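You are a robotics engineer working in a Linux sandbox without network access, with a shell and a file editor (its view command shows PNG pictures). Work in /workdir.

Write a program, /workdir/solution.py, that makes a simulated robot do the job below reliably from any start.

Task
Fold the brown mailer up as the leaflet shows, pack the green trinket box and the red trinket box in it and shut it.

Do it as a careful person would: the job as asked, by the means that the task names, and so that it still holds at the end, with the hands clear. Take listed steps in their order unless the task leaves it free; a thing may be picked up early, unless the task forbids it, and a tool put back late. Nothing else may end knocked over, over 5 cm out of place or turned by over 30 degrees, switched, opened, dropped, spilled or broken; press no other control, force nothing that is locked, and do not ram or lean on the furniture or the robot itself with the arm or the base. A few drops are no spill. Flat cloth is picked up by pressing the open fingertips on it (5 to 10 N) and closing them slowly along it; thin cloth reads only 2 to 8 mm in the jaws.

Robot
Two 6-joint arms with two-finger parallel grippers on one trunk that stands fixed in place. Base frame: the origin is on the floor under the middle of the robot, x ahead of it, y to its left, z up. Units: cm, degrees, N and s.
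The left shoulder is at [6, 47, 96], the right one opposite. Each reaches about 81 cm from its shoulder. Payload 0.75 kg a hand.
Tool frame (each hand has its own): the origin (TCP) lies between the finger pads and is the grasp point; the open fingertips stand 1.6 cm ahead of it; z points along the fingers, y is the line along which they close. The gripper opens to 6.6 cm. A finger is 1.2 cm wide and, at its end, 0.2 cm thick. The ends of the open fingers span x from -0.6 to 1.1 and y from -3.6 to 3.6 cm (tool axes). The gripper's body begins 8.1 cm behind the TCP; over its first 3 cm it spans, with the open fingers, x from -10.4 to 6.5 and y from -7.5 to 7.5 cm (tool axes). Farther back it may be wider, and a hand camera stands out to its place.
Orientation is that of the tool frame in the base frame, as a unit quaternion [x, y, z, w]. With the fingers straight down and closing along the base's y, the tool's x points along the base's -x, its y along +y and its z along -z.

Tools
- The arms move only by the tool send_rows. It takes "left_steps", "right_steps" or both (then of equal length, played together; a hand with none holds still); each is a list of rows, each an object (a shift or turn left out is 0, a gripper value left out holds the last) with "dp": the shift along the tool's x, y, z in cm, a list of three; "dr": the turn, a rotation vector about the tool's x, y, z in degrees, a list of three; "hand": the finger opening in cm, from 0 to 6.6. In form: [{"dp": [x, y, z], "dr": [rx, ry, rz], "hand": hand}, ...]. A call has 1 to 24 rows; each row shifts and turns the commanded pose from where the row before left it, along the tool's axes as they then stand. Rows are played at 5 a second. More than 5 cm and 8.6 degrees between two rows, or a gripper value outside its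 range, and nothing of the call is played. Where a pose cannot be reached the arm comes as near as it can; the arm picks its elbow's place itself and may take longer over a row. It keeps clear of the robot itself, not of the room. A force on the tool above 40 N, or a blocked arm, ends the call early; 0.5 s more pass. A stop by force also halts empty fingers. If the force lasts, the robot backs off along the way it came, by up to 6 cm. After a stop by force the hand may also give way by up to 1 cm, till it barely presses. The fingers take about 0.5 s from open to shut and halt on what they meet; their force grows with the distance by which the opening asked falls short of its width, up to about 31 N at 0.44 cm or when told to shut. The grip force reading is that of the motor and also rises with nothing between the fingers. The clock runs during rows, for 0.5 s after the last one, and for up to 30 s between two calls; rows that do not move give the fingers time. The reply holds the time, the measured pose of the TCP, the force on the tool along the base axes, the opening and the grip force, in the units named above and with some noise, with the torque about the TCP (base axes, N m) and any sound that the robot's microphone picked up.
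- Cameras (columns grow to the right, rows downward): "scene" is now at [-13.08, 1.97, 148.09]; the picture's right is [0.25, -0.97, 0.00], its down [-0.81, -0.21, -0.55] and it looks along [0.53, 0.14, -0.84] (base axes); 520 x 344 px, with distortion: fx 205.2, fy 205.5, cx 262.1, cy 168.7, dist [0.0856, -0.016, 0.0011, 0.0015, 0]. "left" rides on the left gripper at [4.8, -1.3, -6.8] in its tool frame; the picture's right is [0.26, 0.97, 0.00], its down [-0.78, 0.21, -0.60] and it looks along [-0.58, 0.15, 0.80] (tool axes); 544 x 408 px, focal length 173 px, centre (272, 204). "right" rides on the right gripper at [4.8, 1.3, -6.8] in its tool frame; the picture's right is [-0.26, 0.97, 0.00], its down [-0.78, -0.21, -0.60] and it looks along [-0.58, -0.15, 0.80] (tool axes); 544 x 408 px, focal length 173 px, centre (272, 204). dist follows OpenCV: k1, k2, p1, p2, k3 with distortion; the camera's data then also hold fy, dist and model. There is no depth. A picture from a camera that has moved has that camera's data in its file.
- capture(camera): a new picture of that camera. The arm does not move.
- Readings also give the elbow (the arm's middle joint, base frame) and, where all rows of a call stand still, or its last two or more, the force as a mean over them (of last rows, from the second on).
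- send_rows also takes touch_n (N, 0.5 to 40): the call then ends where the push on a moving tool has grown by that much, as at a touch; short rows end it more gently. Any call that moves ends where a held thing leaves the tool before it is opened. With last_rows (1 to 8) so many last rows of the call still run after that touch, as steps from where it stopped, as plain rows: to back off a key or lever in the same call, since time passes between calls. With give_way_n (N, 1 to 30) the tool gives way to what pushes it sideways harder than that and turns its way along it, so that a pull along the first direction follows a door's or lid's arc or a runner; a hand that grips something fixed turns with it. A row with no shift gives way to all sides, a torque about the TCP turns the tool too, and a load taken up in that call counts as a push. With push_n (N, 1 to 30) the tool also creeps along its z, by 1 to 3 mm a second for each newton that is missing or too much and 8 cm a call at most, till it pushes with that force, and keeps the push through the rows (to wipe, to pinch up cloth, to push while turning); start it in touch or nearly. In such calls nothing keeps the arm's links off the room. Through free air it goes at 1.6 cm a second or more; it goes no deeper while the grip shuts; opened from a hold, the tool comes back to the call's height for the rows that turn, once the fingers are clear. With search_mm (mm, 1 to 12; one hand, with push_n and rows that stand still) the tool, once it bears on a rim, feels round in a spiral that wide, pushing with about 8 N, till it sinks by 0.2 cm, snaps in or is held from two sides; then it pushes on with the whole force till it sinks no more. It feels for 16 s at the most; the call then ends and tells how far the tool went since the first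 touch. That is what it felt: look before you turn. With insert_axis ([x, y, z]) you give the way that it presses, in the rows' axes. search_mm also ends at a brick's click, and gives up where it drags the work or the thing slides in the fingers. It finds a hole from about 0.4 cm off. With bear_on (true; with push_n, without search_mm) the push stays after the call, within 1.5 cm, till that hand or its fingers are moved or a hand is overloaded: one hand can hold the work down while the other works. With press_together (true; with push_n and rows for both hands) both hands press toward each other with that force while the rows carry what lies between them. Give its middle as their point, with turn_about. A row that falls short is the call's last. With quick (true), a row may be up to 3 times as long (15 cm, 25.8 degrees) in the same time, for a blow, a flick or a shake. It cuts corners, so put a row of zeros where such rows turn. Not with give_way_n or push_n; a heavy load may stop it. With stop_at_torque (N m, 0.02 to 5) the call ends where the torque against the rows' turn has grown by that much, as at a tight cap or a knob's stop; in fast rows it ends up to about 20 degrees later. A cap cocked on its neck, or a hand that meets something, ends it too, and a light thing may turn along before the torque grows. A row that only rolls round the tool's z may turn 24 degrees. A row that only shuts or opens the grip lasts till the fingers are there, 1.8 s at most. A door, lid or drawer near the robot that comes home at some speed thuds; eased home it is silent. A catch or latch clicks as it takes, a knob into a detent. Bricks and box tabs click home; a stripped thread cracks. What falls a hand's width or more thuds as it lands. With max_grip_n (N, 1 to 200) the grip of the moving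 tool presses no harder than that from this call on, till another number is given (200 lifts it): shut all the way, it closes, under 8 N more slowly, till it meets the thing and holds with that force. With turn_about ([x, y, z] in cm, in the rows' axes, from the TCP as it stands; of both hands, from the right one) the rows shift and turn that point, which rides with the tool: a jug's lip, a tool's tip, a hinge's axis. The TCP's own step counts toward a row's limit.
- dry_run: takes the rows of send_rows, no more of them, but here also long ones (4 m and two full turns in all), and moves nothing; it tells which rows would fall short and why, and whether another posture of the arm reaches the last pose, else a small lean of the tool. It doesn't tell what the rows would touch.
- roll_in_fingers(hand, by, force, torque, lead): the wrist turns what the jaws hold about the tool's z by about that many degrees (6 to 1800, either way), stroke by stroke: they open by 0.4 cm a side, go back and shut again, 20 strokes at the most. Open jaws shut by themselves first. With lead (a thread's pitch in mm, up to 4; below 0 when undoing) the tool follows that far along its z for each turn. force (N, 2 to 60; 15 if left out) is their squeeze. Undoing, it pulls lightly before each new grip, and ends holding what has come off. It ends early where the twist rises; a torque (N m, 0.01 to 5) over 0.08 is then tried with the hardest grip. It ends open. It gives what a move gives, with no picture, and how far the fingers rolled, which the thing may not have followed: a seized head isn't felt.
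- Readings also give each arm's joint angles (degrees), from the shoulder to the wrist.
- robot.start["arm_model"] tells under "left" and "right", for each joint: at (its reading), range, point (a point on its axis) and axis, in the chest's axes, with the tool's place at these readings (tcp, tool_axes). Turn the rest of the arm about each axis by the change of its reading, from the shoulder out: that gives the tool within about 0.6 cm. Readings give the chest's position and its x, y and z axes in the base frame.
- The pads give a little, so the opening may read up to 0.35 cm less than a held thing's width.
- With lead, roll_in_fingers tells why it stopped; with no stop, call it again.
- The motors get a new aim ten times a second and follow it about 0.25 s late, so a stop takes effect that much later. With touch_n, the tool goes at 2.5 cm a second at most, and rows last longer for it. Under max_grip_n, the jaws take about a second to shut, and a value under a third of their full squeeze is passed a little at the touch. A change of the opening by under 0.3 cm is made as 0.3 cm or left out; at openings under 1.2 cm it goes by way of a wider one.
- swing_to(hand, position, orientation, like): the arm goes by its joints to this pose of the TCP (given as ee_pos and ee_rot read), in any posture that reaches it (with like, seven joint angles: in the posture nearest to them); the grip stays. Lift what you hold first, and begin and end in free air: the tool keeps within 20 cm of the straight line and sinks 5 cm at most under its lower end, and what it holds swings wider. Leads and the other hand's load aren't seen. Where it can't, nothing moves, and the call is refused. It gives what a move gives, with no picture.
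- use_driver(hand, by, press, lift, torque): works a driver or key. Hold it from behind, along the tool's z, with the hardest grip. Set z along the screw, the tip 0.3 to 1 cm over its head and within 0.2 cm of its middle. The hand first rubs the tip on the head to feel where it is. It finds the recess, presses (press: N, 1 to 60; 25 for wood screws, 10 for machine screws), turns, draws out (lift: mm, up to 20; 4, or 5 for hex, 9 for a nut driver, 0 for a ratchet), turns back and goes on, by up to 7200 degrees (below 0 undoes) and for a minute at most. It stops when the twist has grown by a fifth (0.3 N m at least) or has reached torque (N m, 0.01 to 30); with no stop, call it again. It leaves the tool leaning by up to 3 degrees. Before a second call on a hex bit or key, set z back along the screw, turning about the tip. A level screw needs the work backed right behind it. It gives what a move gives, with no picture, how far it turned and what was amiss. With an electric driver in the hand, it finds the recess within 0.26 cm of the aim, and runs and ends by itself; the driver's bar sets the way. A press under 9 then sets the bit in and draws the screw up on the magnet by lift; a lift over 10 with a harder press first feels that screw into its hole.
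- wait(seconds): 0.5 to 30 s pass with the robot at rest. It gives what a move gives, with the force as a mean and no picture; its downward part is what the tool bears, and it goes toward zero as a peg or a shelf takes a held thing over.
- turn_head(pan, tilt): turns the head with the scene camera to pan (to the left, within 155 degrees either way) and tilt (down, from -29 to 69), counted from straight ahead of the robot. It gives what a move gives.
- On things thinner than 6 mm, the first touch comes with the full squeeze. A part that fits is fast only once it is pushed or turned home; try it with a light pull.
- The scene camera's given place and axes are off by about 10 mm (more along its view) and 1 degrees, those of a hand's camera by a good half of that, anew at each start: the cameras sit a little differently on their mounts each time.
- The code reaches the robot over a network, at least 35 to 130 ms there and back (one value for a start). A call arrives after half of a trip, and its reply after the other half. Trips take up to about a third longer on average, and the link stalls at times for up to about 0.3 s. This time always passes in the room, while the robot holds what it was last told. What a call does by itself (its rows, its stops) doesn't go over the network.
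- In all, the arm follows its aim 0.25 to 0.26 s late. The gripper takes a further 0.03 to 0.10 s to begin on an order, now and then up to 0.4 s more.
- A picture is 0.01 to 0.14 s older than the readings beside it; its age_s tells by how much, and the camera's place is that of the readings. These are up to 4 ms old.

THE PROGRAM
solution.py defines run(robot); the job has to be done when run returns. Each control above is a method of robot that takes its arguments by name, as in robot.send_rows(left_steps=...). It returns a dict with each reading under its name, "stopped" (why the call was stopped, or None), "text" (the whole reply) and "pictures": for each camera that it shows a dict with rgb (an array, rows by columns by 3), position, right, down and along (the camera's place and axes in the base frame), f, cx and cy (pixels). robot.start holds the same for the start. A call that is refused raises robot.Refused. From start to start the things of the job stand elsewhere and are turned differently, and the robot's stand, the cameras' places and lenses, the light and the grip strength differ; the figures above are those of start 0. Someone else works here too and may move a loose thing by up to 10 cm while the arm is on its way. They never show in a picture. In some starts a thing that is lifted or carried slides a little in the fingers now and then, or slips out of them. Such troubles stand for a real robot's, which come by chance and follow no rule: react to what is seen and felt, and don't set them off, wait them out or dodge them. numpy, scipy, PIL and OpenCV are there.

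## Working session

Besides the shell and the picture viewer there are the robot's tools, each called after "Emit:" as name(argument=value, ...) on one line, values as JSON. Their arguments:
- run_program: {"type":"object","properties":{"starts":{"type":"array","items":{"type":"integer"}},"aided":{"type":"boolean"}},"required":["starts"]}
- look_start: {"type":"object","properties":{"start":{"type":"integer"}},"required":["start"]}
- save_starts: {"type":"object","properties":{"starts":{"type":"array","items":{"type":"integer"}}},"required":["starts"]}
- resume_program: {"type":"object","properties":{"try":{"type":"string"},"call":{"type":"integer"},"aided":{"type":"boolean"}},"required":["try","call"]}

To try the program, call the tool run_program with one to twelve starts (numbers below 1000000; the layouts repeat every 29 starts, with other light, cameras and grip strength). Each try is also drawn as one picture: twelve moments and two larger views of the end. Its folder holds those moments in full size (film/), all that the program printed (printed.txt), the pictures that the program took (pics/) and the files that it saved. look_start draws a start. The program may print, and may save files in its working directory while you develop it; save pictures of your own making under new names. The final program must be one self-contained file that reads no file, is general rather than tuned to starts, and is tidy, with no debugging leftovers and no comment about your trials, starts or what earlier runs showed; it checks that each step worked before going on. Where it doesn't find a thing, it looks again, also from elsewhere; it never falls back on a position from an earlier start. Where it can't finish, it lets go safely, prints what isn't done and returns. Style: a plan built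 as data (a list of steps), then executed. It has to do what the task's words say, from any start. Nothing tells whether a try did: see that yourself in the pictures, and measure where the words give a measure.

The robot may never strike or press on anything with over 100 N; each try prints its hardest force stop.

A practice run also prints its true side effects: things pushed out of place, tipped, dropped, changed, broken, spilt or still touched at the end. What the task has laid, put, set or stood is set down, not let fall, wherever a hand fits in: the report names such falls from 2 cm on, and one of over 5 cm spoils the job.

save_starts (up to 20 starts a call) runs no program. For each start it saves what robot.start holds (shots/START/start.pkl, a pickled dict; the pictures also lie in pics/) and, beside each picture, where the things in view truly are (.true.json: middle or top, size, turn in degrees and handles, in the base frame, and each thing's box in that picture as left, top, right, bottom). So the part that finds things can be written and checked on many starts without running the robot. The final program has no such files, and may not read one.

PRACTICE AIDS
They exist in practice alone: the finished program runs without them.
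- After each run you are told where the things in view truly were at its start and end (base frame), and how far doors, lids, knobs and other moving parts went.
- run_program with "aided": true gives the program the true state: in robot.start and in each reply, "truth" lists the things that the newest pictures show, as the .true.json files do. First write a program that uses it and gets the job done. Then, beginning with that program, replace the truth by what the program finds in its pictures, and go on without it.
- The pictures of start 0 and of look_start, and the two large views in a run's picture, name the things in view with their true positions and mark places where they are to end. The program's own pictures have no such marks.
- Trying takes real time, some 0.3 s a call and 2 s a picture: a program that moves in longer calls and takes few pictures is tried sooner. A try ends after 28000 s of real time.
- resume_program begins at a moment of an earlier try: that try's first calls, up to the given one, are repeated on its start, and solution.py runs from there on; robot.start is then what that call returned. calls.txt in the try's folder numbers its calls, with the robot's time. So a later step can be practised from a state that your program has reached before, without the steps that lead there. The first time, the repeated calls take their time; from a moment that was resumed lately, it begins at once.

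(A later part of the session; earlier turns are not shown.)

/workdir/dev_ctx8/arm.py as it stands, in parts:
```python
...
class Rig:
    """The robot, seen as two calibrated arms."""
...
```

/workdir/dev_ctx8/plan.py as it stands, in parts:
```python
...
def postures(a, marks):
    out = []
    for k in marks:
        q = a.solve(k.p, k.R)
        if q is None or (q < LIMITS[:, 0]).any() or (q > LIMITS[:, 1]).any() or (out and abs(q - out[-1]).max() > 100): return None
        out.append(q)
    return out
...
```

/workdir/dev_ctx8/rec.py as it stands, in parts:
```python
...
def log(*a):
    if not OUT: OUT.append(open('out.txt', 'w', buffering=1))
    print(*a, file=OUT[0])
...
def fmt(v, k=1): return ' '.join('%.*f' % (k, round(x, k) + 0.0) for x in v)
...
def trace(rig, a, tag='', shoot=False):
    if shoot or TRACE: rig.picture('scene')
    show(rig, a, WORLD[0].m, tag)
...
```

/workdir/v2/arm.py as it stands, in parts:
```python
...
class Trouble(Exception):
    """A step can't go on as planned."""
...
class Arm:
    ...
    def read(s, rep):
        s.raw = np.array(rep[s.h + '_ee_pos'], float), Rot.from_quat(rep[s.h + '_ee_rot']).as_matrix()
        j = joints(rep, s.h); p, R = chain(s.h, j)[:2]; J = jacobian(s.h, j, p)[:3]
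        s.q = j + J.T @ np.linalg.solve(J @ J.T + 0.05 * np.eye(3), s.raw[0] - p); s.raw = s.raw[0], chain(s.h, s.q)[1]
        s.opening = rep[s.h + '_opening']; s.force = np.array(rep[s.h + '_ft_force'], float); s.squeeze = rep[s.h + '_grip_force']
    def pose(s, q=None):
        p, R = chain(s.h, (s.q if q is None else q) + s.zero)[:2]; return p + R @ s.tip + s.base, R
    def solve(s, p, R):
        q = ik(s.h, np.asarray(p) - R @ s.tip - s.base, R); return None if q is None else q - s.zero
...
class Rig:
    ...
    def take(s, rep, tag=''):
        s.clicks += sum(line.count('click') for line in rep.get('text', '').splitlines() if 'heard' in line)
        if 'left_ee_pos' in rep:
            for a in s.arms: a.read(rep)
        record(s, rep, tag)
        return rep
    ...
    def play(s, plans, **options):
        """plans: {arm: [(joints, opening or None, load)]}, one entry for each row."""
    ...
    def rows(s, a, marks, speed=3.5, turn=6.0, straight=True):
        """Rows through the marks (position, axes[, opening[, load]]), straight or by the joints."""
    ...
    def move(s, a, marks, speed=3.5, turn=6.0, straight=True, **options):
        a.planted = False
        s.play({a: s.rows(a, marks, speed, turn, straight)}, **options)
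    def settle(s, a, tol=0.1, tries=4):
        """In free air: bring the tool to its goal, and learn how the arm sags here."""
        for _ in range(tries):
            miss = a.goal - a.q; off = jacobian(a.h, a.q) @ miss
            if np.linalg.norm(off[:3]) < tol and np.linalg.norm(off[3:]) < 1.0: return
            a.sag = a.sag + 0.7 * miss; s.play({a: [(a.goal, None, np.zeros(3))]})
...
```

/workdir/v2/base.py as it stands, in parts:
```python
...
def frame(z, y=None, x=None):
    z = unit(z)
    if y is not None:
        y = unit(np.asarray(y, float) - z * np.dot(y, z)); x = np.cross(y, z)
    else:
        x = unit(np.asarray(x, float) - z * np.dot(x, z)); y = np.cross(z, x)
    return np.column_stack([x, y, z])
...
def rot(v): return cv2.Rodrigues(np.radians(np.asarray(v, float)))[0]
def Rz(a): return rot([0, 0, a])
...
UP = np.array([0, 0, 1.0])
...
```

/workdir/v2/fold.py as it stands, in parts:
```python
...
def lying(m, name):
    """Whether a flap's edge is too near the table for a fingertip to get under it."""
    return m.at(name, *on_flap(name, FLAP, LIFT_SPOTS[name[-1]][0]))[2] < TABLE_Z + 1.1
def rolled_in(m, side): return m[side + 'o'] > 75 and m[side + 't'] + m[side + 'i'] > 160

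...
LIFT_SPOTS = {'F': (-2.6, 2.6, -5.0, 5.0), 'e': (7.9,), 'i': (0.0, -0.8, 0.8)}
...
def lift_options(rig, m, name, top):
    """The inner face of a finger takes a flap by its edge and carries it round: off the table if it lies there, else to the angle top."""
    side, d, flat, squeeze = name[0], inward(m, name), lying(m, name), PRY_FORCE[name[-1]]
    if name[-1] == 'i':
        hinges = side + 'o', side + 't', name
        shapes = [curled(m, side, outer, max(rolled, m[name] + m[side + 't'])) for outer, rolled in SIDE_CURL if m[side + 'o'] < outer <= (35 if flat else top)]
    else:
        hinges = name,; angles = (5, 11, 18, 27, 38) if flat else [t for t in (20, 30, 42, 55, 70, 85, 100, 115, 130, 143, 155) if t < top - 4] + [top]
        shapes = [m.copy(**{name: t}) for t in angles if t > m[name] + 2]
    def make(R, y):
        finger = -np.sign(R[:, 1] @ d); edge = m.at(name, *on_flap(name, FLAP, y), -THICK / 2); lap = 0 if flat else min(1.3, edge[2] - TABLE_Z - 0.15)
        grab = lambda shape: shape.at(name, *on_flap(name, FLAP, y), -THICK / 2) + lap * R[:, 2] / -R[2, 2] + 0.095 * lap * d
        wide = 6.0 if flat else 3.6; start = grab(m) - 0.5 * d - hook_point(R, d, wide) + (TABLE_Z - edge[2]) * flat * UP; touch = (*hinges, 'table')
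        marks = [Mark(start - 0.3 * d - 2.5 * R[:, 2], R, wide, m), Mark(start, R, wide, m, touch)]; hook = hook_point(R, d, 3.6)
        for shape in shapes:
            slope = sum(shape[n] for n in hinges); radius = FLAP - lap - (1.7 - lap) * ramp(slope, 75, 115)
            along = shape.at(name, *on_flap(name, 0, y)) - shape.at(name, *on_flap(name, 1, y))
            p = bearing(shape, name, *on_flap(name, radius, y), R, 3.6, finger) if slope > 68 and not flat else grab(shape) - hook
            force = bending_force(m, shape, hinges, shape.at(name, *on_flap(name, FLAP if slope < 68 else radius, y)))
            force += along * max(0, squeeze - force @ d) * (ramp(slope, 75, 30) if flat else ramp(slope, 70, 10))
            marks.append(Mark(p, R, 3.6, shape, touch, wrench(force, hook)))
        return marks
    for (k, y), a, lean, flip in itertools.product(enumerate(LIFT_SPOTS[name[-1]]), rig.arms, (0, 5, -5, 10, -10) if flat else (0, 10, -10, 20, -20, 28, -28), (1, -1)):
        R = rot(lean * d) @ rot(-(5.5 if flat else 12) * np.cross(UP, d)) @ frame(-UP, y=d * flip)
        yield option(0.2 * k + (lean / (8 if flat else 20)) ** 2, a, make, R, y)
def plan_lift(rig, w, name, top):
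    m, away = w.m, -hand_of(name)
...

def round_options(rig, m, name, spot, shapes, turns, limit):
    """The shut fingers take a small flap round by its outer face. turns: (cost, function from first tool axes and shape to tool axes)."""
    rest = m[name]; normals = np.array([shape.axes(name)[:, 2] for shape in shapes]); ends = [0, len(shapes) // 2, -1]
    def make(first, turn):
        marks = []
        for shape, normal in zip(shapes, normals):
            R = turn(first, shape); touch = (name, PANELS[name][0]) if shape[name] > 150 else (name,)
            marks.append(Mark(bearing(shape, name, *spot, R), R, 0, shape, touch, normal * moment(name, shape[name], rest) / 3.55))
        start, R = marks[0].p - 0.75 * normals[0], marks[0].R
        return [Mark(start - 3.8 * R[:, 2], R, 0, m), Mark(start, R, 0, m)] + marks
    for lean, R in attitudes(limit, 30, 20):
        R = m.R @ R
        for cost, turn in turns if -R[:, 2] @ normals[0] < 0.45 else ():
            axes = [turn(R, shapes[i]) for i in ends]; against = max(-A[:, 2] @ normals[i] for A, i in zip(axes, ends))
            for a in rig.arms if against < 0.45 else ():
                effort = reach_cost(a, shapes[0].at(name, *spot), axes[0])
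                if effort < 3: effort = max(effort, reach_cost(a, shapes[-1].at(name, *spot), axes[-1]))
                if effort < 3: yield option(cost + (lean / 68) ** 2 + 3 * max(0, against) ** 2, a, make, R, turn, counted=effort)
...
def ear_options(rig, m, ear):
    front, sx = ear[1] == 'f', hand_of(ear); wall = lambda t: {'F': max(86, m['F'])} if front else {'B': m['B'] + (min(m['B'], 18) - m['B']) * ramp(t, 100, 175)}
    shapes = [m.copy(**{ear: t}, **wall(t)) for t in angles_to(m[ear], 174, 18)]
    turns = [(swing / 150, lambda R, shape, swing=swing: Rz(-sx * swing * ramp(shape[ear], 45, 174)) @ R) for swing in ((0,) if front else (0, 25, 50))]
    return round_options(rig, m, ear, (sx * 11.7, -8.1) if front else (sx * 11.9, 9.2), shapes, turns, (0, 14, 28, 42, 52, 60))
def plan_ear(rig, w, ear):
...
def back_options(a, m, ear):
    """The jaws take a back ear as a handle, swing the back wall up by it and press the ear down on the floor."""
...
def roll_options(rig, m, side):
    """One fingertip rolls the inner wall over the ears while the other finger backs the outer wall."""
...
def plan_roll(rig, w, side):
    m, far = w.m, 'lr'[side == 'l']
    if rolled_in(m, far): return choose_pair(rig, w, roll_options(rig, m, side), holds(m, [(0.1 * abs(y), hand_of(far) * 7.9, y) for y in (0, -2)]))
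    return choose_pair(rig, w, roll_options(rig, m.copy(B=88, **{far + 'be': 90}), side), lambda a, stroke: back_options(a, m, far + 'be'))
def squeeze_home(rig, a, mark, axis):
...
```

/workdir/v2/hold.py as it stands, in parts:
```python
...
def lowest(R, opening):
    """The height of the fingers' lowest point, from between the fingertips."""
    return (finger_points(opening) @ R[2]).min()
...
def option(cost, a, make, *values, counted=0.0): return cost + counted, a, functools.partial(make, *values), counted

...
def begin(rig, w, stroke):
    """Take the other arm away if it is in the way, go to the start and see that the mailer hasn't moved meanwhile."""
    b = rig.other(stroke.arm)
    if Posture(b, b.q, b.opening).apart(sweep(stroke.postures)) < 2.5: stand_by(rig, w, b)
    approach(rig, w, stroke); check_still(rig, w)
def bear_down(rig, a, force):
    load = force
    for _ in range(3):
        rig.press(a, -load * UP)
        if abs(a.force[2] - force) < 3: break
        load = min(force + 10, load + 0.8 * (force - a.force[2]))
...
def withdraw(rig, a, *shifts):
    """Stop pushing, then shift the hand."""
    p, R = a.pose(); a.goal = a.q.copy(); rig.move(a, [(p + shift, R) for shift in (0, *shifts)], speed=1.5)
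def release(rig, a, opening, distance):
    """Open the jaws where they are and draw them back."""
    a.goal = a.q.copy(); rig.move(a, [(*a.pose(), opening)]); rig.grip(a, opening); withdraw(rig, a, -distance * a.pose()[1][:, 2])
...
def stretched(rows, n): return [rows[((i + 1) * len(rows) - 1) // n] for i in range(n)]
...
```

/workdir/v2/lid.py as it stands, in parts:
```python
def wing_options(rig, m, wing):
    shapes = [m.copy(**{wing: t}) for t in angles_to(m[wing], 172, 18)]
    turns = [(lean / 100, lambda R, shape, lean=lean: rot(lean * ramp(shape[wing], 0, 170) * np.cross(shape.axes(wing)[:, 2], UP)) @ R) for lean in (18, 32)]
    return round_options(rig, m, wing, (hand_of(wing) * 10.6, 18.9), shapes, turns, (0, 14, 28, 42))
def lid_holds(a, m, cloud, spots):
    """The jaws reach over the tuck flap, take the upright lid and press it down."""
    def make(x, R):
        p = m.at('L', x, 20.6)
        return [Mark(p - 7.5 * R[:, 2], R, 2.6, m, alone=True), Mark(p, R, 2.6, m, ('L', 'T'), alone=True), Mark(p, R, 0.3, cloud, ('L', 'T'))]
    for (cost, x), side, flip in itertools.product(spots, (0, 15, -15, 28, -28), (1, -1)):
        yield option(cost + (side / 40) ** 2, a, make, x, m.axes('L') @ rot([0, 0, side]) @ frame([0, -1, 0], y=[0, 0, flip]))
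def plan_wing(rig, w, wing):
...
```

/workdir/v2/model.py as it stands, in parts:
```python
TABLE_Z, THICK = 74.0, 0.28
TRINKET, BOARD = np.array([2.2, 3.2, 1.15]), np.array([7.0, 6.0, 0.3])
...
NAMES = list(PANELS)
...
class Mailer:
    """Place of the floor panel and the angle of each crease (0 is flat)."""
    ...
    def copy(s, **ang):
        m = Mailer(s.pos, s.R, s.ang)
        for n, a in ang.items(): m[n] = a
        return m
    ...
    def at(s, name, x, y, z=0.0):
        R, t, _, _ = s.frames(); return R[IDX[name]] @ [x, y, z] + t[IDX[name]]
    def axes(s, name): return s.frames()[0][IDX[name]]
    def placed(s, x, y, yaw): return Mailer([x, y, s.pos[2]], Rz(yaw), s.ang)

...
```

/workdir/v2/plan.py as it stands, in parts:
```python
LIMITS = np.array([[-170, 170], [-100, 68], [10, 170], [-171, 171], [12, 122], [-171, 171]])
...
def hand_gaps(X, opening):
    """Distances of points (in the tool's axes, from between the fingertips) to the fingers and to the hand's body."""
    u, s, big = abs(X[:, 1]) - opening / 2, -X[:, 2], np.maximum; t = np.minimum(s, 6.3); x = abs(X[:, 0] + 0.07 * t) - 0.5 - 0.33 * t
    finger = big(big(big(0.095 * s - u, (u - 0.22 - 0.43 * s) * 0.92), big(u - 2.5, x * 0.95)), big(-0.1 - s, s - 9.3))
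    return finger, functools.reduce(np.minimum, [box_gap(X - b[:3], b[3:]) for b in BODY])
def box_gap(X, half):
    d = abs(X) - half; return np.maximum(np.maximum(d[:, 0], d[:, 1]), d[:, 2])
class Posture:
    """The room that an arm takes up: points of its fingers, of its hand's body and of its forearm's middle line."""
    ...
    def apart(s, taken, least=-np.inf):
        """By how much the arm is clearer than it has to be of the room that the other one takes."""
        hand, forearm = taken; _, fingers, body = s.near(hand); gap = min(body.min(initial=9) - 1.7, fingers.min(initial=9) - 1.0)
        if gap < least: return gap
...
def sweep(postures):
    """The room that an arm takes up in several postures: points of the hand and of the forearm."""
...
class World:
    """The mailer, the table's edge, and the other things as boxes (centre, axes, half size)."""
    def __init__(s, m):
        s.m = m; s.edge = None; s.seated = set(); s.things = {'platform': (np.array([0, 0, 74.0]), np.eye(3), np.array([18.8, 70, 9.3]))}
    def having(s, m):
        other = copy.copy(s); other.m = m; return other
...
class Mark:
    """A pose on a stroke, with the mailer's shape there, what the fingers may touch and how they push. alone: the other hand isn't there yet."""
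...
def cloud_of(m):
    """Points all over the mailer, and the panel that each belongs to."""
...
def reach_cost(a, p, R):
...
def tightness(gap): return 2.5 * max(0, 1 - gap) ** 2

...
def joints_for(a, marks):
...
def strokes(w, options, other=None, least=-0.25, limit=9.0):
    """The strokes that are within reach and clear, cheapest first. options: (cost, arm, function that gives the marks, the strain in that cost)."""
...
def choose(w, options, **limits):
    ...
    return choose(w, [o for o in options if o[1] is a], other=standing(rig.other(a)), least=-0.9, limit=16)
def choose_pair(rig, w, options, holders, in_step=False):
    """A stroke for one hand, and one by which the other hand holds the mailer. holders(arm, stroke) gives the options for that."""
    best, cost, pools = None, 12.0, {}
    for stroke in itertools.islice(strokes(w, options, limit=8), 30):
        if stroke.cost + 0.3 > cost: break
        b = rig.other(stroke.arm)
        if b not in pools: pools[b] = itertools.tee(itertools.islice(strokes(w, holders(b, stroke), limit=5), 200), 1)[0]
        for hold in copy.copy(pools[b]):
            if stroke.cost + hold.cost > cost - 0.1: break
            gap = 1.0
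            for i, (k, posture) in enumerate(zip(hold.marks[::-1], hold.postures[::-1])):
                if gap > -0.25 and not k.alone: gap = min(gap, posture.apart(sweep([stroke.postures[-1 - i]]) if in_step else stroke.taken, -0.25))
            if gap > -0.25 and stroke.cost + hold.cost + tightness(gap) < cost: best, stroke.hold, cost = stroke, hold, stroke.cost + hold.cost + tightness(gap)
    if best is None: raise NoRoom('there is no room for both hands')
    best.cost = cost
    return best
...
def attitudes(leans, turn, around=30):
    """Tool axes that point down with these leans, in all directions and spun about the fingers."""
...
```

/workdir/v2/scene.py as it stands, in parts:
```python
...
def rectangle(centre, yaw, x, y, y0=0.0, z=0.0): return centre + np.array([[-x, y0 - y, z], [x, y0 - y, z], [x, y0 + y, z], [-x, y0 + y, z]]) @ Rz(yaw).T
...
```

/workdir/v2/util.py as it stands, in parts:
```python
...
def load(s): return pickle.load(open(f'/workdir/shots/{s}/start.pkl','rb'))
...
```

```bash
cd /workdir/v2; cat > shift.py <<'E'

def clearance(w, m):
    """How far the mailer is from the other things, and its floor from hanging over the table's edge."""
    X = cloud_of(m)[0]; point, normal = w.edge; floor = rectangle(m.pos, m.yaw, 8.3, 5.6)
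    gaps = [box_gap((X - centre) @ axes, half).min() for name, (centre, axes, half) in w.things.items() if name != 'platform' and name not in w.packed]
    return min(((floor - point) @ normal).min() + 1.5, *gaps)
def slide_path(w, goal):
    """Places from the mailer's own to the goal (x, y, yaw) that are clear of other things, or None."""
    m = w.m; start = np.r_[m.pos[:2], m.yaw]; first = clearance(w, m)
    for bulge in sorted(itertools.product((0, -3, 3, -6), (0, -3, 3, 6), (0, -15, 15)), key=lambda b: np.linalg.norm(b * np.array([1, 1, 0.25]))):
        length = np.linalg.norm((abs(goal - start) + 2 * np.abs(bulge)) * [1, 1, 0.25]); steps = np.linspace(0, 1, math.ceil(length / 2.2) + 1)
        path = [m.placed(*(start + (goal - start) * t + 4 * t * (1 - t) * np.array(bulge))) for t in steps]
        if all(clearance(w, place) > min(0.9, first - 0.3 + t * length / 8) for place, t in zip(path[1:], steps[1:])): return path
    return None

DRAG_SPOTS = {'left': ((-5, 0), (-5, 8.3), (-11, 0), (0, 15), (-5, -8.3), (-5, 18)), 'right': ((6, -3), (11, 0), (10.5, -8.2), (16.5, -2), (5, -8.5), (6, 8.3))}
def drag_options(a, path):
    def make(spot, R, share):
        marks = [Mark(place.at('floor', *spot, THICK / 2 - lowest(R, 0)), R, 0, place, (*NAMES, 'table')) for place in path]
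        return [Mark(marks[0].p + 3 * UP, R, 0, path[0])] + marks
    for spot, (lean, R) in itertools.product(DRAG_SPOTS[a.h], attitudes((0, 14, 28, 40), 90)):
        effort = max(reach_cost(a, place.at('floor', *spot), R) for place in (path[0], path[-1]))
        if effort < 3: yield option((lean / 35) ** 2 + 0.05 * max(0, 12 - math.hypot(*spot)), a, make, spot, R, 0, counted=effort)
def drag(rig, w, path):
    """A fingertip of each hand presses on the flat blank and slides it."""
    stroke = choose_pair(rig, w, drag_options(rig.right, path), lambda a, stroke: drag_options(a, path), in_step=True); describe(w, stroke); pair = stroke, stroke.hold; force = 7.0
    for own in pair:
        begin(rig, w, own); k = own.marks[1]; rig.move(own.arm, [(k.p + 0.7 * UP, k.R)], speed=1.0); rig.move(own.arm, [(k.p, k.R, None, -5 * UP)], speed=0.4); bear_down(rig, own.arm, force)
    for i in range(2, len(stroke.marks)):
        plans = {}
        for own in pair:
            a, k = own.arm, own.marks[i]; a.planted = False; down = np.clip(-a.load[2] + 0.6 * (force - a.force[2]), 2, 14); step = k.p - own.marks[i - 1].p
            plans[a] = rig.rows(a, [(np.r_[k.p[:2], a.pose()[0][2]], k.R, None, 0.4 * force * step / max(np.linalg.norm(step), 0.5) - down * UP)], 0.7)
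        n = max(map(len, plans.values())); rig.play({a: stretched(rows, n) for a, rows in plans.items()}); trace(rig, rig.left, 'drag'); trace(rig, rig.right, 'drag', True)
    for own in pair: withdraw(rig, own.arm, 4 * UP)
def carry(rig, w, path):
    """One hand takes the mailer by its front wall and slides it."""
    def make(x, side, flip):
        marks = [Mark(place.at('F', x, -9.0), place.axes('F') @ rot([0, 0, side]) @ frame([0, 1, 0], y=[0, 0, flip]), 3.0, place, ('F',)) for place in path]
        first, last = marks[0], marks[-1]
        return [Mark(first.p - 4.5 * first.R[:, 2], first.R, 3.0, path[0]), *marks, Mark(last.p - 4.5 * last.R[:, 2], last.R, 3.0, path[-1])]
    spots = (-2.4, 2.4) if w.seated else (-2.4, 2.4, -5, 5)
    stroke = choose(w, [option(abs(x) / 10 + (side / 30) ** 2, a, make, x, side, flip) for a, x, side, flip in itertools.product(rig.arms, spots, (0, 20, -20, 35, -35), (1, -1))])
    a, marks = stroke.arm, stroke.marks; describe(w, stroke); begin(rig, w, stroke); take(rig, a, marks[1]); trace(rig, a, 'grip')
    rig.move(a, [(k.p + 0.15 * UP, k.R) for k in marks[2:-1]], speed=1.2, turn=3); rig.move(a, [(marks[-2].p, marks[-2].R)]); rig.settle(a, 0.2, 2); trace(rig, a, 'carried', True); release(rig, a, 3.0, 5)
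def slide(rig, w, path):
    """Slide the mailer along the path, as far as the hands get in one go."""
    for part in (path, path[:len(path) // 2 + 1], path[:3]):
        with contextlib.suppress(NoRoom):
            (carry if w.m['F'] > 55 else drag)(rig, w, part); w.m = part[-1]; return
    raise Trouble('the mailer cannot be slid')
E
cat > steps.py <<'E'

Step = collections.namedtuple('Step', 'what stage plan action subject result done')
def side_steps(side, word):
    flap = side + 'o', side + 't', side + 'i'; shape = lambda *angles, **more: dict(zip(flap, angles), **more)
    return [Step('lift the %s side flap off the table' % word, 'walls', plan_lift, lift, (flap[2], 82), shape(5, 20, 4), lambda w: not lying(w.m, flap[2]) or rolled_in(w.m, side)),
            Step('raise the %s outer wall' % word, 'walls', plan_lift, lift, (flap[2], 82), shape(35, 30, 5), lambda w: w.m[flap[0]] > 27),
            Step('roll the %s inner wall over the ears' % word, 'walls', plan_roll, roll_side, (side,), shape(90, 86, 94, F=89, B=88), lambda w: rolled_in(w.m, side)),
            Step('press the %s wall home' % word, 'walls', plan_seat, seat, (side,), shape(90, 90, 90), lambda w: side in w.seated)]
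def ear_step(ear, words, **more):
    return Step('fold the %s ear in' % words, 'walls', plan_ear, fold_ear, (ear,), {ear: 90, **more}, lambda w: w.m[ear] > 80 or w.m[ear[0] + 'o'] > 60)
def wing_step(wing, word):
    return Step('fold the %s lid wing' % word, 'lid', plan_wing, fold_wing, (wing,), {wing: 89}, lambda w: w.m[wing] > 80)
PLAN = [Step('lift the front wall off the table', 'blank', plan_lift, lift, ('F', 160), dict(F=13), lambda w: not lying(w.m, 'F')),
        Step('raise the front wall', 'blank', plan_lift, lift, ('F', 160), dict(F=80, lfe=-25, rfe=-25), lambda w: w.m['F'] > 62),
        Step('lift a back ear as a handle', 'blank', plan_lift, lift, ('lbe', 172), dict(lbe=13), lambda w: not lying(w.m, 'lbe') or w.m['B'] > 15),
        Step('crease that ear', 'blank', plan_lift, lift, ('lbe', 172), dict(lbe=88), lambda w: w.m['lbe'] > 72 or w.m['B'] > 15),
        Step('raise the back wall', 'blank', plan_back, raise_back, (), dict(B=45), lambda w: w.m['B'] > 15),
        ear_step('rbe', 'right back', B=35), ear_step('rfe', 'right front', F=85), ear_step('lfe', 'left front', F=85),
        *side_steps('r', 'right'), *side_steps('l', 'left'),
        wing_step('lw', 'left'), wing_step('rw', 'right'),
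        Step('fold the tuck flap', 'lid', plan_tuck, fold_tuck, (), dict(L=20, T=32), lambda w: w.m['T'] > 22),
        Step('shut the lid', 'lid', plan_lid, shut_lid, (), dict(L=91, T=88), lambda w: w.m['L'] > 84)]
E
cat > lib.py <<'E'
import sys,time; sys.path.insert(0,'/workdir/v2')
from util import *
for f in open('/workdir/v2/PARTS').read().split():
    try: src=open(f'/workdir/v2/{f}.py').read()
    except FileNotFoundError: continue
    exec(compile(src,f'/workdir/v2/{f}.py','exec'))
OUT.append(sys.stdout)
E
echo "base kin model vision arm plan scene hold fold lid shift pack sight steps main rec" > PARTS
cp ../dev/rec.py rec.py; sed -i 's/s.seated = set();/s.seated = set(); s.packed = set();/' plan.py
cat > /tmp/feas.py <<'E'
exec(open('/workdir/v2/lib.py').read())
class Robot: start = load(4)
rig=Rig(Robot); w0=World(None)
def nominal():
    m=Mailer([0,0,74.14],np.eye(3)); out=[]
    for st in PLAN: out.append(m); m=m.copy(**st.result)
    return out
NOM=nominal(); KEEP=[i for i,s in enumerate(PLAN) if s.plan is not plan_seat]
def cost(i,x,y,yaw,w=w0):
    st=PLAN[i]
    try: return st.plan(rig,w.having(NOM[i].placed(x,y,yaw)),*st.subject).cost
    except NoRoom: return np.inf
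if __name__=='__main__':
    for i in KEEP:
        out=[]
        for p in ([(39,13,-76),(39,19,-80),(37,13,-55)] if i<5 else [(37,3.5,-86),(38,9,-80),(35,12,-70)]):
            t=time.time(); c=cost(i,*p); out.append('%.1f (%.1fs)'%(c,time.time()-t))
        print(PLAN[i].what,*out)
E
python3 /tmp/feas.py
```

```text
Traceback (most recent call last):
  File "/tmp/feas.py", line 3, in <module>
    rig=Rig(Robot); w0=World(None)
  File "/workdir/v2/arm.py", line 51, in __init__
    s.robot = robot; s.clicks = 0; s.head = None; s.left, s.right = s.arms = Arm('left'), Arm('right'); s.take(robot.start)
                                                                                                        ~~~~~~^^^^^^^^^^^^^
  File "/workdir/v2/arm.py", line 58, in take
    record(s, rep, tag)
    ~~~~~~^^^^^^^^^^^^^
  File "/workdir/v2/rec.py", line 11, in record
    LOG.append((tag, {k: v for k, v in rep.items() if k != 'text'}, {a.h: {k: (v.copy() if hasattr(v, 'copy') else v) for k, v in a.__dict__.items()} for a in rig.arms} | ({'m': (WORLD[0].m.pos.tolist(), WORLD[0].m.R.tolist(), WORLD[0].m.ang.tolist())} if WORLD else {})))
                                                                                                                                                                                                                                                                ^^^^^
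NameError: name 'WORLD' is not defined. Did you mean: 'World'?
```

```bash
cd /workdir/v2; echo "WORLD = []" >> rec.py; python3 /tmp/feas.py
```

```text
lift the front wall off the table 3.3 (0.7s) 4.4 (0.2s) 3.5 (1.5s)
raise the front wall 1.7 (1.6s) 4.3 (0.7s) 2.2 (1.2s)
lift a back ear as a handle 3.7 (0.1s) 5.8 (0.1s) 4.7 (0.1s)
crease that ear 3.0 (0.3s) 5.1 (0.3s) 4.0 (0.2s)
raise the back wall 0.2 (0.1s) 0.4 (0.2s) 1.4 (0.5s)
fold the right back ear in 2.2 (0.7s) inf (0.2s) inf (0.2s)
fold the right front ear in 4.0 (3.7s) 4.2 (4.2s) 6.6 (4.2s)
fold the left front ear in 2.9 (3.1s) 3.3 (2.9s) 3.7 (2.8s)
lift the right side flap off the table 0.3 (0.1s) 0.3 (0.2s) 0.3 (0.2s)
raise the right outer wall 1.4 (1.7s) 1.9 (1.5s) 4.7 (3.0s)
roll the right inner wall over the ears inf (1.1s) inf (1.3s) inf (0.9s)
lift the left side flap off the table 0.4 (0.1s) 0.4 (0.1s) 0.7 (0.2s)
raise the left outer wall 1.4 (0.4s) 1.9 (0.4s) 2.6 (0.5s)
roll the left inner wall over the ears 1.6 (0.4s) 2.2 (0.4s) 2.3 (0.5s)
fold the left lid wing 2.0 (2.7s) inf (2.7s) inf (3.5s)
fold the right lid wing 2.0 (2.0s) 2.3 (1.6s) 2.2 (1.6s)
fold the tuck flap 0.1 (0.0s) 0.0 (0.0s) 0.2 (0.1s)
shut the lid 2.6 (2.9s) 2.9 (2.1s) inf (1.0s)
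```

```bash
cd /workdir/v2; cat >> rec.py <<'E'
def describe(w, s):
    m = w.m; k = s.marks[1]; h = s.hold
    log('  plan', s.arm.h, 'cost %.1f gap %.2f z[%s] x[%s]' % (s.cost, s.gap, fmt(k.R[:, 2] @ m.R), fmt(k.R[:, 0] @ m.R)), 'hold [%s] z[%s]' % (fmt((h.marks[-1].p - m.pos) @ m.R), fmt(h.marks[-1].R[:, 2] @ m.R)) if h else '')
def why(w, options, other=None, top=3):
    out = []; fails = {}
    for cost, a, make, counted in options:
        marks = make(); qs = joints_for(a, marks)
        if not qs:
            for i, k in enumerate(marks):
                q = a.solve(k.p, k.R); bad = 'far' if q is None else ','.join('q%d' % j for j in range(6) if not LIMITS[j, 0] <= q[j] <= LIMITS[j, 1])
                if bad: fails[a.h[0] + str(i) + bad] = fails.get(a.h[0] + str(i) + bad, 0) + 1; break
            continue
        P = [Posture(a, q, k.opening) for k, q in zip(marks, qs)]
        G = [(g, i, n) for i, (k, p) in enumerate(zip(marks, P)) for n, g in zip(['table', 'card'] + list(w.things), w.gaps(p, cloud_of(k.m), k.touch))] + [(p.apart(other), i, 'other') for i, (k, p) in enumerate(zip(marks, P)) if other and not k.alone]
        g, i, n = min(G)
        if n == 'card':
            k = marks[i]; X, own = cloud_of(k.m); f, b = hand_gaps((X - k.p) @ k.R, k.opening); f = np.where([NAMES[j] in k.touch for j in own], 9, f - 0.4); b = b - 0.7
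            n = ('finger-' + NAMES[own[f.argmin()]]) if f.min() < b.min() else 'body-' + NAMES[own[b.argmin()]]
        out.append((-min(g, 0.3) * 10 + cost - counted + max(map(strain, qs)), '%s c%.1f s%.1f gap %.2f mark %d %s z[%s] x[%s] last z[%s]' % (a.h, cost - counted, max(map(strain, qs)), g, i, n, fmt(marks[1].R[:, 2] @ w.m.R), fmt(marks[1].R[:, 0] @ w.m.R), fmt(marks[-1].R[:, 2] @ w.m.R))))
    log('  ', len(out), 'reachable;', str(fails)[:100])
    for _, s in sorted(out)[:top]: log('   ', s)
E
cat > /tmp/t1.py <<'E'
exec(open('/tmp/feas.py').read().split("if __name__")[0])
for p in [(37,3.5,-86)]:
    m=NOM[10].placed(*p); w=w0.having(m); up=m.copy(B=88,lbe=90)
    log('hold'); why(w,list(back_options(rig.left,m,'lbe')),top=2)
    for s in itertools.islice(strokes(w,list(roll_options(rig,up,'r'))),4):
        describe(w,s); why(w,list(back_options(rig.left,m,'lbe')),s.taken,top=1)
        h=choose(w,list(back_options(rig.left,m,'lbe'))); print([round(h.postures[-1].apart(sweep([p])),1) for p in s.postures])
for p in [(38,9,-80),(35,12,-70)]:
    m=NOM[5].placed(*p); w=w0.having(m); why(w,list(ear_options(rig,m,'rbe')))
    m=NOM[16].placed(*p); w=w0.having(m); why(w,list(wing_options(rig,m,'lw')))
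E
python3 /tmp/t1.py
```

```text
hold
   48 reachable; {}
    left c0.0 s0.0 gap 0.66 mark 6 body-L z[0.0 -0.2 -1.0] x[0.0 1.0 -0.2] last z[0.0 0.4 -0.9]
    left c0.2 s0.0 gap 0.69 mark 7 body-lw z[0.0 -0.1 -1.0] x[0.0 1.0 -0.1] last z[0.0 0.4 -0.9]
  plan right cost 0.9 gap 0.92 z[-0.3 0.1 -0.9] x[0.0 1.0 0.1] 
   48 reachable; {}
    left c0.0 s0.0 gap -0.44 mark 7 other z[0.0 -0.2 -1.0] x[0.0 1.0 -0.2] last z[0.0 0.3 -1.0]
[np.float64(7.3), np.float64(7.3), np.float64(7.3), np.float64(7.3), np.float64(7.3), np.float64(3.2), np.float64(1.9), np.float64(1.4), np.float64(1.3), np.float64(0.5), np.float64(-0.4), np.float64(-0.5), np.float64(0.3)]
  plan right cost 1.0 gap 0.77 z[-0.3 0.0 -0.9] x[0.0 1.0 0.0] 
   48 reachable; {}
    left c0.0 s0.0 gap -0.44 mark 7 other z[0.0 -0.2 -1.0] x[0.0 1.0 -0.2] last z[0.0 0.3 -0.9]
[np.float64(7.3), np.float64(7.3), np.float64(7.3), np.float64(7.3), np.float64(7.3), np.float64(3.2), np.float64(1.8), np.float64(1.4), np.float64(1.3), np.float64(0.5), np.float64(-0.3), np.float64(-0.4), np.float64(0.3)]
  plan right cost 1.2 gap 0.69 z[-0.3 0.2 -0.9] x[0.1 1.0 0.2] 
   48 reachable; {}
    left c0.0 s0.0 gap -0.48 mark 7 other z[0.0 -0.2 -1.0] x[0.0 1.0 -0.2] last z[0.0 0.3 -1.0]
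[np.float64(7.3), np.float64(7.3), np.float64(7.3), np.float64(7.3), np.float64(7.3), np.float64(3.2), np.float64(1.8), np.float64(1.3), np.float64(1.2), np.float64(0.3), np.float64(-0.4), np.float64(-0.5), np.float64(0.3)]
  plan right cost 1.3 gap 0.89 z[-0.3 0.2 -0.9] x[0.1 1.0 0.2] 
   48 reachable; {}
    left c0.0 s0.0 gap -0.48 mark 7 other z[0.0 -0.2 -1.0] x[0.0 1.0 -0.2] last z[0.0 0.3 -0.9]
[np.float64(7.3), np.float64(7.3), np.float64(7.3), np.float64(7.3), np.float64(7.3), np.float64(3.5), np.float64(2.3), np.float64(1.8), np.float64(1.3), np.float64(0.5), np.float64(-0.4), np.float64(-0.5), np.float64(0.3)]
   0 reachable; {'r1q1': 45, 'r0q5': 3, 'r0q1': 22}
   737 reachable; {'l6q5': 10, 'l9q5': 16, 'l10q5': 9, 'l11q5': 10, 'l12q5': 13, 'l0q5': 23, 'l7q5': 7, 'l4q5': 4, 'l1
    left c0.2 s0.0 gap 0.33 mark 1 finger-lw z[0.0 0.0 -1.0] x[0.0 1.0 0.0] last z[0.0 0.3 -1.0]
    left c0.2 s0.1 gap 0.41 mark 1 finger-lw z[0.2 0.0 -1.0] x[0.0 1.0 0.0] last z[0.3 0.3 -0.9]
    left c0.3 s0.0 gap 0.33 mark 1 finger-lw z[0.0 0.0 -1.0] x[0.0 1.0 0.0] last z[0.1 0.5 -0.8]
   31 reachable; {'l12q1': 6, 'l12q5': 1, 'l10q5': 1, 'l8q5': 1, 'l7q5': 1, 'l1q1': 21, 'l0q5': 2, 'l0q1': 1}
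    left c0.6 s0.8 gap -1.69 mark 1 body-L z[0.3 -0.4 -0.9] x[0.1 0.9 -0.4] last z[0.3 -0.4 -0.9]
    left c0.7 s0.8 gap -1.69 mark 1 body-L z[0.3 -0.4 -0.9] x[0.1 0.9 -0.4] last z[0.1 -0.5 -0.9]
    left c0.6 s0.8 gap -1.73 mark 1 body-rw z[0.3 -0.4 -0.9] x[-0.8 0.4 -0.4] last z[0.3 -0.4 -0.9]
   780 reachable; {'l0q5': 39, 'l12q5': 13, 'l10q5': 12, 'l8q5': 13, 'l9q5': 9, 'l11q5': 8, 'l5q5': 8, 'l6q5': 9, 'l4q
    left c0.2 s0.0 gap 0.33 mark 1 finger-lw z[0.0 0.0 -1.0] x[0.0 1.0 0.0] last z[0.0 0.3 -1.0]
    left c0.3 s0.0 gap 0.33 mark 1 finger-lw z[0.0 0.0 -1.0] x[0.0 1.0 0.0] last z[0.1 0.5 -0.8]
    left c0.4 s0.0 gap 0.32 mark 1 finger-lw z[0.2 0.2 -1.0] x[0.0 -1.0 -0.2] last z[0.2 0.5 -0.9]
```

```bash
cd /workdir/v2; python3 - <<'E'
p=open('plan.py').read()
p=p.replace("def choose_pair(rig, w, options, holders, in_step=False):","def choose_pair(rig, w, options, holders, in_step=False, least=-0.25):")
p=p.replace("if gap > -0.25 and not k.alone: gap = min(gap, posture.apart(sweep([stroke.postures[-1 - i]]) if in_step else stroke.taken, -0.25))","if gap > least and not k.alone: gap = min(gap, posture.apart(sweep([stroke.postures[-1 - i]]) if in_step else stroke.taken, least))")
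p=p.replace("            if gap > -0.25 and stroke.cost + hold.cost + tightness(gap) < cost: best, stroke.hold, cost = stroke, hold, stroke.cost + hold.cost + tightness(gap)","            total = stroke.cost + hold.cost + tightness(gap - least - 0.25)\n            if gap > least and total < cost: best, stroke.hold, cost = stroke, hold, total")
open('plan.py','w').write(p)
f=open('fold.py').read().replace("back_options(a, m, far + 'be'))","back_options(a, m, far + 'be'), least=-0.7)"); open('fold.py','w').write(f)
f=open('lid.py').read().replace("(0, 15, -15, 28, -28), (1, -1)):\n        yield","(0, 15, -15, 28, -28, 40, -40), (1, -1)):\n        yield"); open('lid.py','w').write(f)
E
cat >> /tmp/feas.py <<'E'
E
cat > /tmp/lay.py <<'E'
exec(open('/tmp/feas.py').read().split("if __name__")[0])
Mailer_=Mailer
LAY=pickle.load(open('/workdir/dev/lay.pkl','rb'))
def world(s):
    l=LAY[s]; m=l['m']; m=Mailer(m.pos,m.R,m.ang) if hasattr(m,'pos') else Mailer(*m); w=World(m); w.edge=l['edge']
    if l['leaflet'] is not None: w.things['leaflet']=l['leaflet']
    T=list(l['T'].values()) if isinstance(l['T'],dict) else l['T']
    for t in T: w.things[t['name'].split()[0]]=np.array(t['centre']),Rz(t['yaw']),TRINKET
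    c=np.mean([t['centre'] for t in T],0); w.things['board']=np.r_[c[:2],74.3],Rz(T[0]['yaw']),BOARD
    return w
E
cat > /tmp/t1.py <<'E'
exec(open('/tmp/lay.py').read())
G=np.array(list(itertools.product(np.arange(30,45,1.5),np.arange(-2,23,1.5),np.arange(-100,-34,6))))
for s in range(29):
    w=world(s); out=[]
    for home,shape in (((40,10,-75),NOM[0]),((37,2,-86),NOM[5].copy(B=17))):
        for g in G[np.argsort(np.linalg.norm((G-home)*[1.3,1,0.2],axis=1))]:
            if clearance(w,shape.placed(*g))>1.2: break
        out.append(fmt(g))
    print(s,'start',fmt(np.r_[w.m.pos[:2],w.m.yaw],0),'c%.1f'%clearance(w,w.m),'|',' | '.join(out),'| board',fmt(w.things['board'][0][:2],0))
E
python3 /tmp/t1.py
```

```text
0 start 32 15 -67 c4.1 | 40.5 10.0 -76.0 | 37.5 2.5 -88.0 | board 63 -13
1 start 31 19 -78 c2.2 | 33.0 19.0 -88.0 | 30.0 13.0 -76.0 | board 50 0
2 start 30 10 -62 c4.6 | 36.0 10.0 -64.0 | 33.0 4.0 -100.0 | board 59 -5
3 start 33 12 -45 c1.2 | 39.0 8.5 -88.0 | 37.5 2.5 -88.0 | board 61 -13
4 start 37 14 -76 c5.5 | 39.0 10.0 -76.0 | 37.5 5.5 -100.0 | board 58 -8
5 start 41 11 -22 c3.7 | 40.5 10.0 -76.0 | 37.5 2.5 -88.0 | board 64 -17
6 start 33 15 -78 c5.9 | 40.5 10.0 -76.0 | 37.5 2.5 -76.0 | board 60 -11
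7 start 33 4 -42 c3.2 | 40.5 10.0 -76.0 | 36.0 2.5 -82.0 | board 59 -14
8 start 35 16 -57 c3.9 | 40.5 10.0 -76.0 | 37.5 2.5 -76.0 | board 61 -11
9 start 34 6 -43 c2.4 | 40.5 10.0 -76.0 | 37.5 4.0 -64.0 | board 60 -7
10 start 26 15 -33 c4.6 | 36.0 13.0 -58.0 | 34.5 5.5 -82.0 | board 61 4
11 start 37 12 -34 c1.1 | 40.5 10.0 -76.0 | 37.5 4.0 -70.0 | board 59 -10
12 start 37 13 -26 c0.5 | 37.5 11.5 -88.0 | 34.5 7.0 -70.0 | board 55 -8
13 start 34 19 -46 c4.3 | 40.5 10.0 -70.0 | 37.5 2.5 -88.0 | board 61 -7
14 start 35 16 -82 c6.5 | 40.5 10.0 -76.0 | 37.5 4.0 -82.0 | board 62 -10
15 start 28 10 -20 c4.4 | 39.0 14.5 -88.0 | 34.5 8.5 -82.0 | board 53 -10
16 start 29 9 -21 c1.0 | 37.5 14.5 -76.0 | 33.0 5.5 -64.0 | board 54 -5
17 start 29 6 -45 c4.5 | 40.5 10.0 -76.0 | 37.5 2.5 -88.0 | board 64 -12
18 start 42 11 -63 c1.9 | 40.5 10.0 -76.0 | 37.5 4.0 -88.0 | board 63 -14
19 start 32 19 -23 c2.6 | 33.0 16.0 -82.0 | 31.5 11.5 -82.0 | board 52 -3
20 start 30 7 -53 c4.3 | 40.5 10.0 -76.0 | 36.0 2.5 -94.0 | board 59 -10
21 start 36 6 -39 c3.2 | 40.5 10.0 -76.0 | 37.5 2.5 -88.0 | board 62 -14
22 start 31 14 -18 c7.1 | 40.5 10.0 -76.0 | 37.5 2.5 -88.0 | board 63 -12
23 start 32 16 -19 c4.5 | 39.0 11.5 -82.0 | 36.0 7.0 -76.0 | board 57 -7
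24 start 31 9 -64 c4.6 | 37.5 7.0 -70.0 | 36.0 2.5 -88.0 | board 60 -9
25 start 31 8 -23 c1.7 | 34.5 11.5 -64.0 | 33.0 4.0 -100.0 | board 56 -3
26 start 30 20 -54 c2.0 | 37.5 10.0 -76.0 | 34.5 4.0 -94.0 | board 59 -7
27 start 30 14 -66 c1.2 | 34.5 17.5 -82.0 | 30.0 13.0 -76.0 | board 52 -2
28 start 31 14 -19 c2.1 | 37.5 11.5 -82.0 | 34.5 4.0 -70.0 | board 56 -10
```

```bash
cd /workdir/v2; python3 - <<'E'
f=open('fold.py').read()
f=f.replace("def round_options(rig, m, name, spot, shapes, turns, limit):","def round_options(rig, m, name, spot, shapes, turns, leans, steepest=0.45):").replace("attitudes(limit, 30, 20)","attitudes(leans, 30, 20)").replace("normals[0] < 0.45 else","normals[0] < steepest else").replace("against < 0.45 else","against < steepest else")
f=f.replace("(0, 14, 28, 42, 52, 60))","(0, 14, 28, 42, 54) if front else (20, 28, 36, 44, 52, 60), 0.45 if front else 0.64)")
f=f.replace("""    for (k, y), a, lean, flip in itertools.product(enumerate(LIFT_SPOTS[name[-1]]), rig.arms, (0, 5, -5, 10, -10) if flat else (0, 10, -10, 20, -20, 28, -28), (1, -1)):
        R = rot(lean * d) @ rot(-(5.5 if flat else 12) * np.cross(UP, d)) @ frame(-UP, y=d * flip)
        yield option(0.2 * k + (lean / (8 if flat else 20)) ** 2, a, make, R, y)
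""","""    leans = (0, 5, -5, 10, -10) if flat else (0, 10, -10, 20, -20, 28, -28)
    for (k, y), a, lean, more, flip in itertools.product(enumerate(LIFT_SPOTS[name[-1]]), rig.arms, leans, (0, 4) if name == 'F' else (0,), (1, -1)):
        R = rot(lean * d) @ rot(-((5.5 if flat else 12) + more) * np.cross(UP, d)) @ frame(-UP, y=d * flip)
        yield option(0.2 * k + (lean / (8 if flat else 20)) ** 2 + more / 8, a, make, R, y)
""")
open('fold.py','w').write(f)
E
cat >> shift.py <<'E'

HOMES = {'blank': (40, 10, -75), 'walls': (36.5, 2, -86), 'lid': (37, 2, -86)}
PLACES = np.array(list(itertools.product(np.arange(28.5, 45, 1.5), np.arange(-2.5, 23, 1.5), np.arange(-104, -34, 6))))
def remoteness(place, other): return np.linalg.norm((np.asarray(place) - other) * [1.2, 1, 0.2], axis=-1)
def shapes_before(m, steps):
    """The mailer's shape as each of the steps will find it."""
    return list(itertools.accumulate(steps[:-1], lambda shape, step: shape.copy(**step.result), initial=m))
def hardship(rig, w, steps, m):
    """How hard the steps are with the mailer lying so: the worst cost, and much more for each one from the first that can't be done."""
    worst = 0.0
    for i, (step, shape) in enumerate(zip(steps, shapes_before(m, steps))):
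        try: worst = max(worst, step.plan(rig, w.having(shape), *step.subject).cost)
        except NoRoom: return worst + 20 * (len(steps) - i)
    return worst
def better_place(rig, w, steps):
    """The way to a place where the hands can do these steps, or None if the mailer may as well stay."""
    lowest_shape = w.m.copy(B=17) if 17 < w.m['B'] < 60 else w.m; here = np.r_[w.m.pos[:2], w.m.yaw]
    best, path, tried = hardship(rig, w, steps, w.m) - 0.5 + 10 * (clearance(w, lowest_shape) < 0.3), None, [here]; log('  here %.1f' % best)
    for place in PLACES[np.argsort(remoteness(PLACES, HOMES[steps[0].stage]) + 0.1 * remoteness(PLACES, here))]:
        if best < 4.2 + 0.35 * len(tried) or len(tried) > 12: break
        if remoteness(tried, place).min() < 2.2 or clearance(w, lowest_shape.placed(*place)) < 1.2: continue
        way = slide_path(w, place); tried.append(place); cost = hardship(rig, w, steps, way[-1]) if way else np.inf; log('  place', fmt(place), '%.1f' % cost)
        if cost < best: best, path = cost, way
    return path
E
cat > /tmp/t1.py <<'E'
exec(open('/tmp/lay.py').read())
import io
for s in map(int,sys.argv[1:]):
    w=world(s); out=[]; t=time.time()
    for stage in ('blank','walls','lid'):
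        steps=[x for x in PLAN if x.stage==stage]; OUT[0]=io.StringIO(); path=better_place(rig,w,steps); txt=OUT[0].getvalue()
        if path:
            if stage=='blank':
                try: c=choose_pair(rig, w, drag_options(rig.right, path), lambda a, stroke: drag_options(a, path), in_step=True).cost
                except NoRoom: c=99
                out.append('drag %.1f'%c)
            w.m=path[-1]
        out.append('%s n%d %.1f'%(fmt(np.r_[w.m.pos[:2],w.m.yaw],0),txt.count('\n'),min(float(l.split()[-1]) for l in txt.splitlines())))
        for x in steps: w.m=w.m.copy(**x.result)
    print(s,' | '.join(out),'%.0fs'%(time.time()-t),flush=True)
E
export OMP_NUM_THREADS=1; (timeout 560 python3 /tmp/t1.py 1 19 16 10 0 2 4 9 12 > /tmp/o1.txt 2>&1 &  timeout 560 python3 /tmp/t1.py 27 15 25 23 3 5 11 26 28 > /tmp/o2.txt 2>&1; wait); cat /tmp/o1.txt /tmp/o2.txt
```

```text
1 31 19 -78 n13 99.5 | 32 17 -86 n13 66.0 | 36 8 -98 n2 2.7 110s
19 drag 0.5 | 32 17 -56 n13 25.0 | 33 12 -80 n13 45.5 | 36 5 -98 n2 2.6 149s
16 drag 0.0 | 36 14 -74 n2 4.5 | 36 12 -86 n13 44.0 | 36 12 -86 n1 2.7 163s
10 drag 0.0 | 36 12 -56 n2 4.0 | 34 6 -86 n2 4.3 | 34 6 -86 n1 3.8 33s
0 drag 0.1 | 40 10 -74 n2 3.6 | 36 2 -86 n2 3.8 | 36 2 -86 n1 2.2 31s
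27 drag 0.2 | 38 22 -92 n13 84.4 | 32 17 -86 n13 66.0 | 36 5 -74 n2 3.2 103s
15 drag 0.0 | 39 16 -74 n3 4.7 | 34 8 -80 n3 5.2 | 36 2 -86 n2 2.7 64s
25 drag 0.0 | 36 12 -68 n2 3.5 | 34 10 -74 n12 5.2 | 34 10 -74 n1 4.2 134s
23 drag 0.2 | 39 12 -80 n2 3.6 | 34 8 -74 n6 6.0 | 34 8 -74 n1 4.2 52s
3 drag 0.1 | 39 8 -86 n2 3.0 | 36 2 -86 n2 3.8 | 36 2 -86 n1 2.2 53s
5 drag 0.3 | 40 10 -74 n2 3.6 | 38 2 -86 n2 4.0 | 38 2 -86 n1 1.6 31s
11 drag 0.2 | 40 10 -74 n2 3.6 | 38 6 -80 n4 4.4 | 38 6 -80 n1 1.8 49s
26 drag 0.2 | 38 10 -74 n2 3.3 | 38 10 -74 n1 4.3 | 38 2 -86 n2 2.1 35s
```

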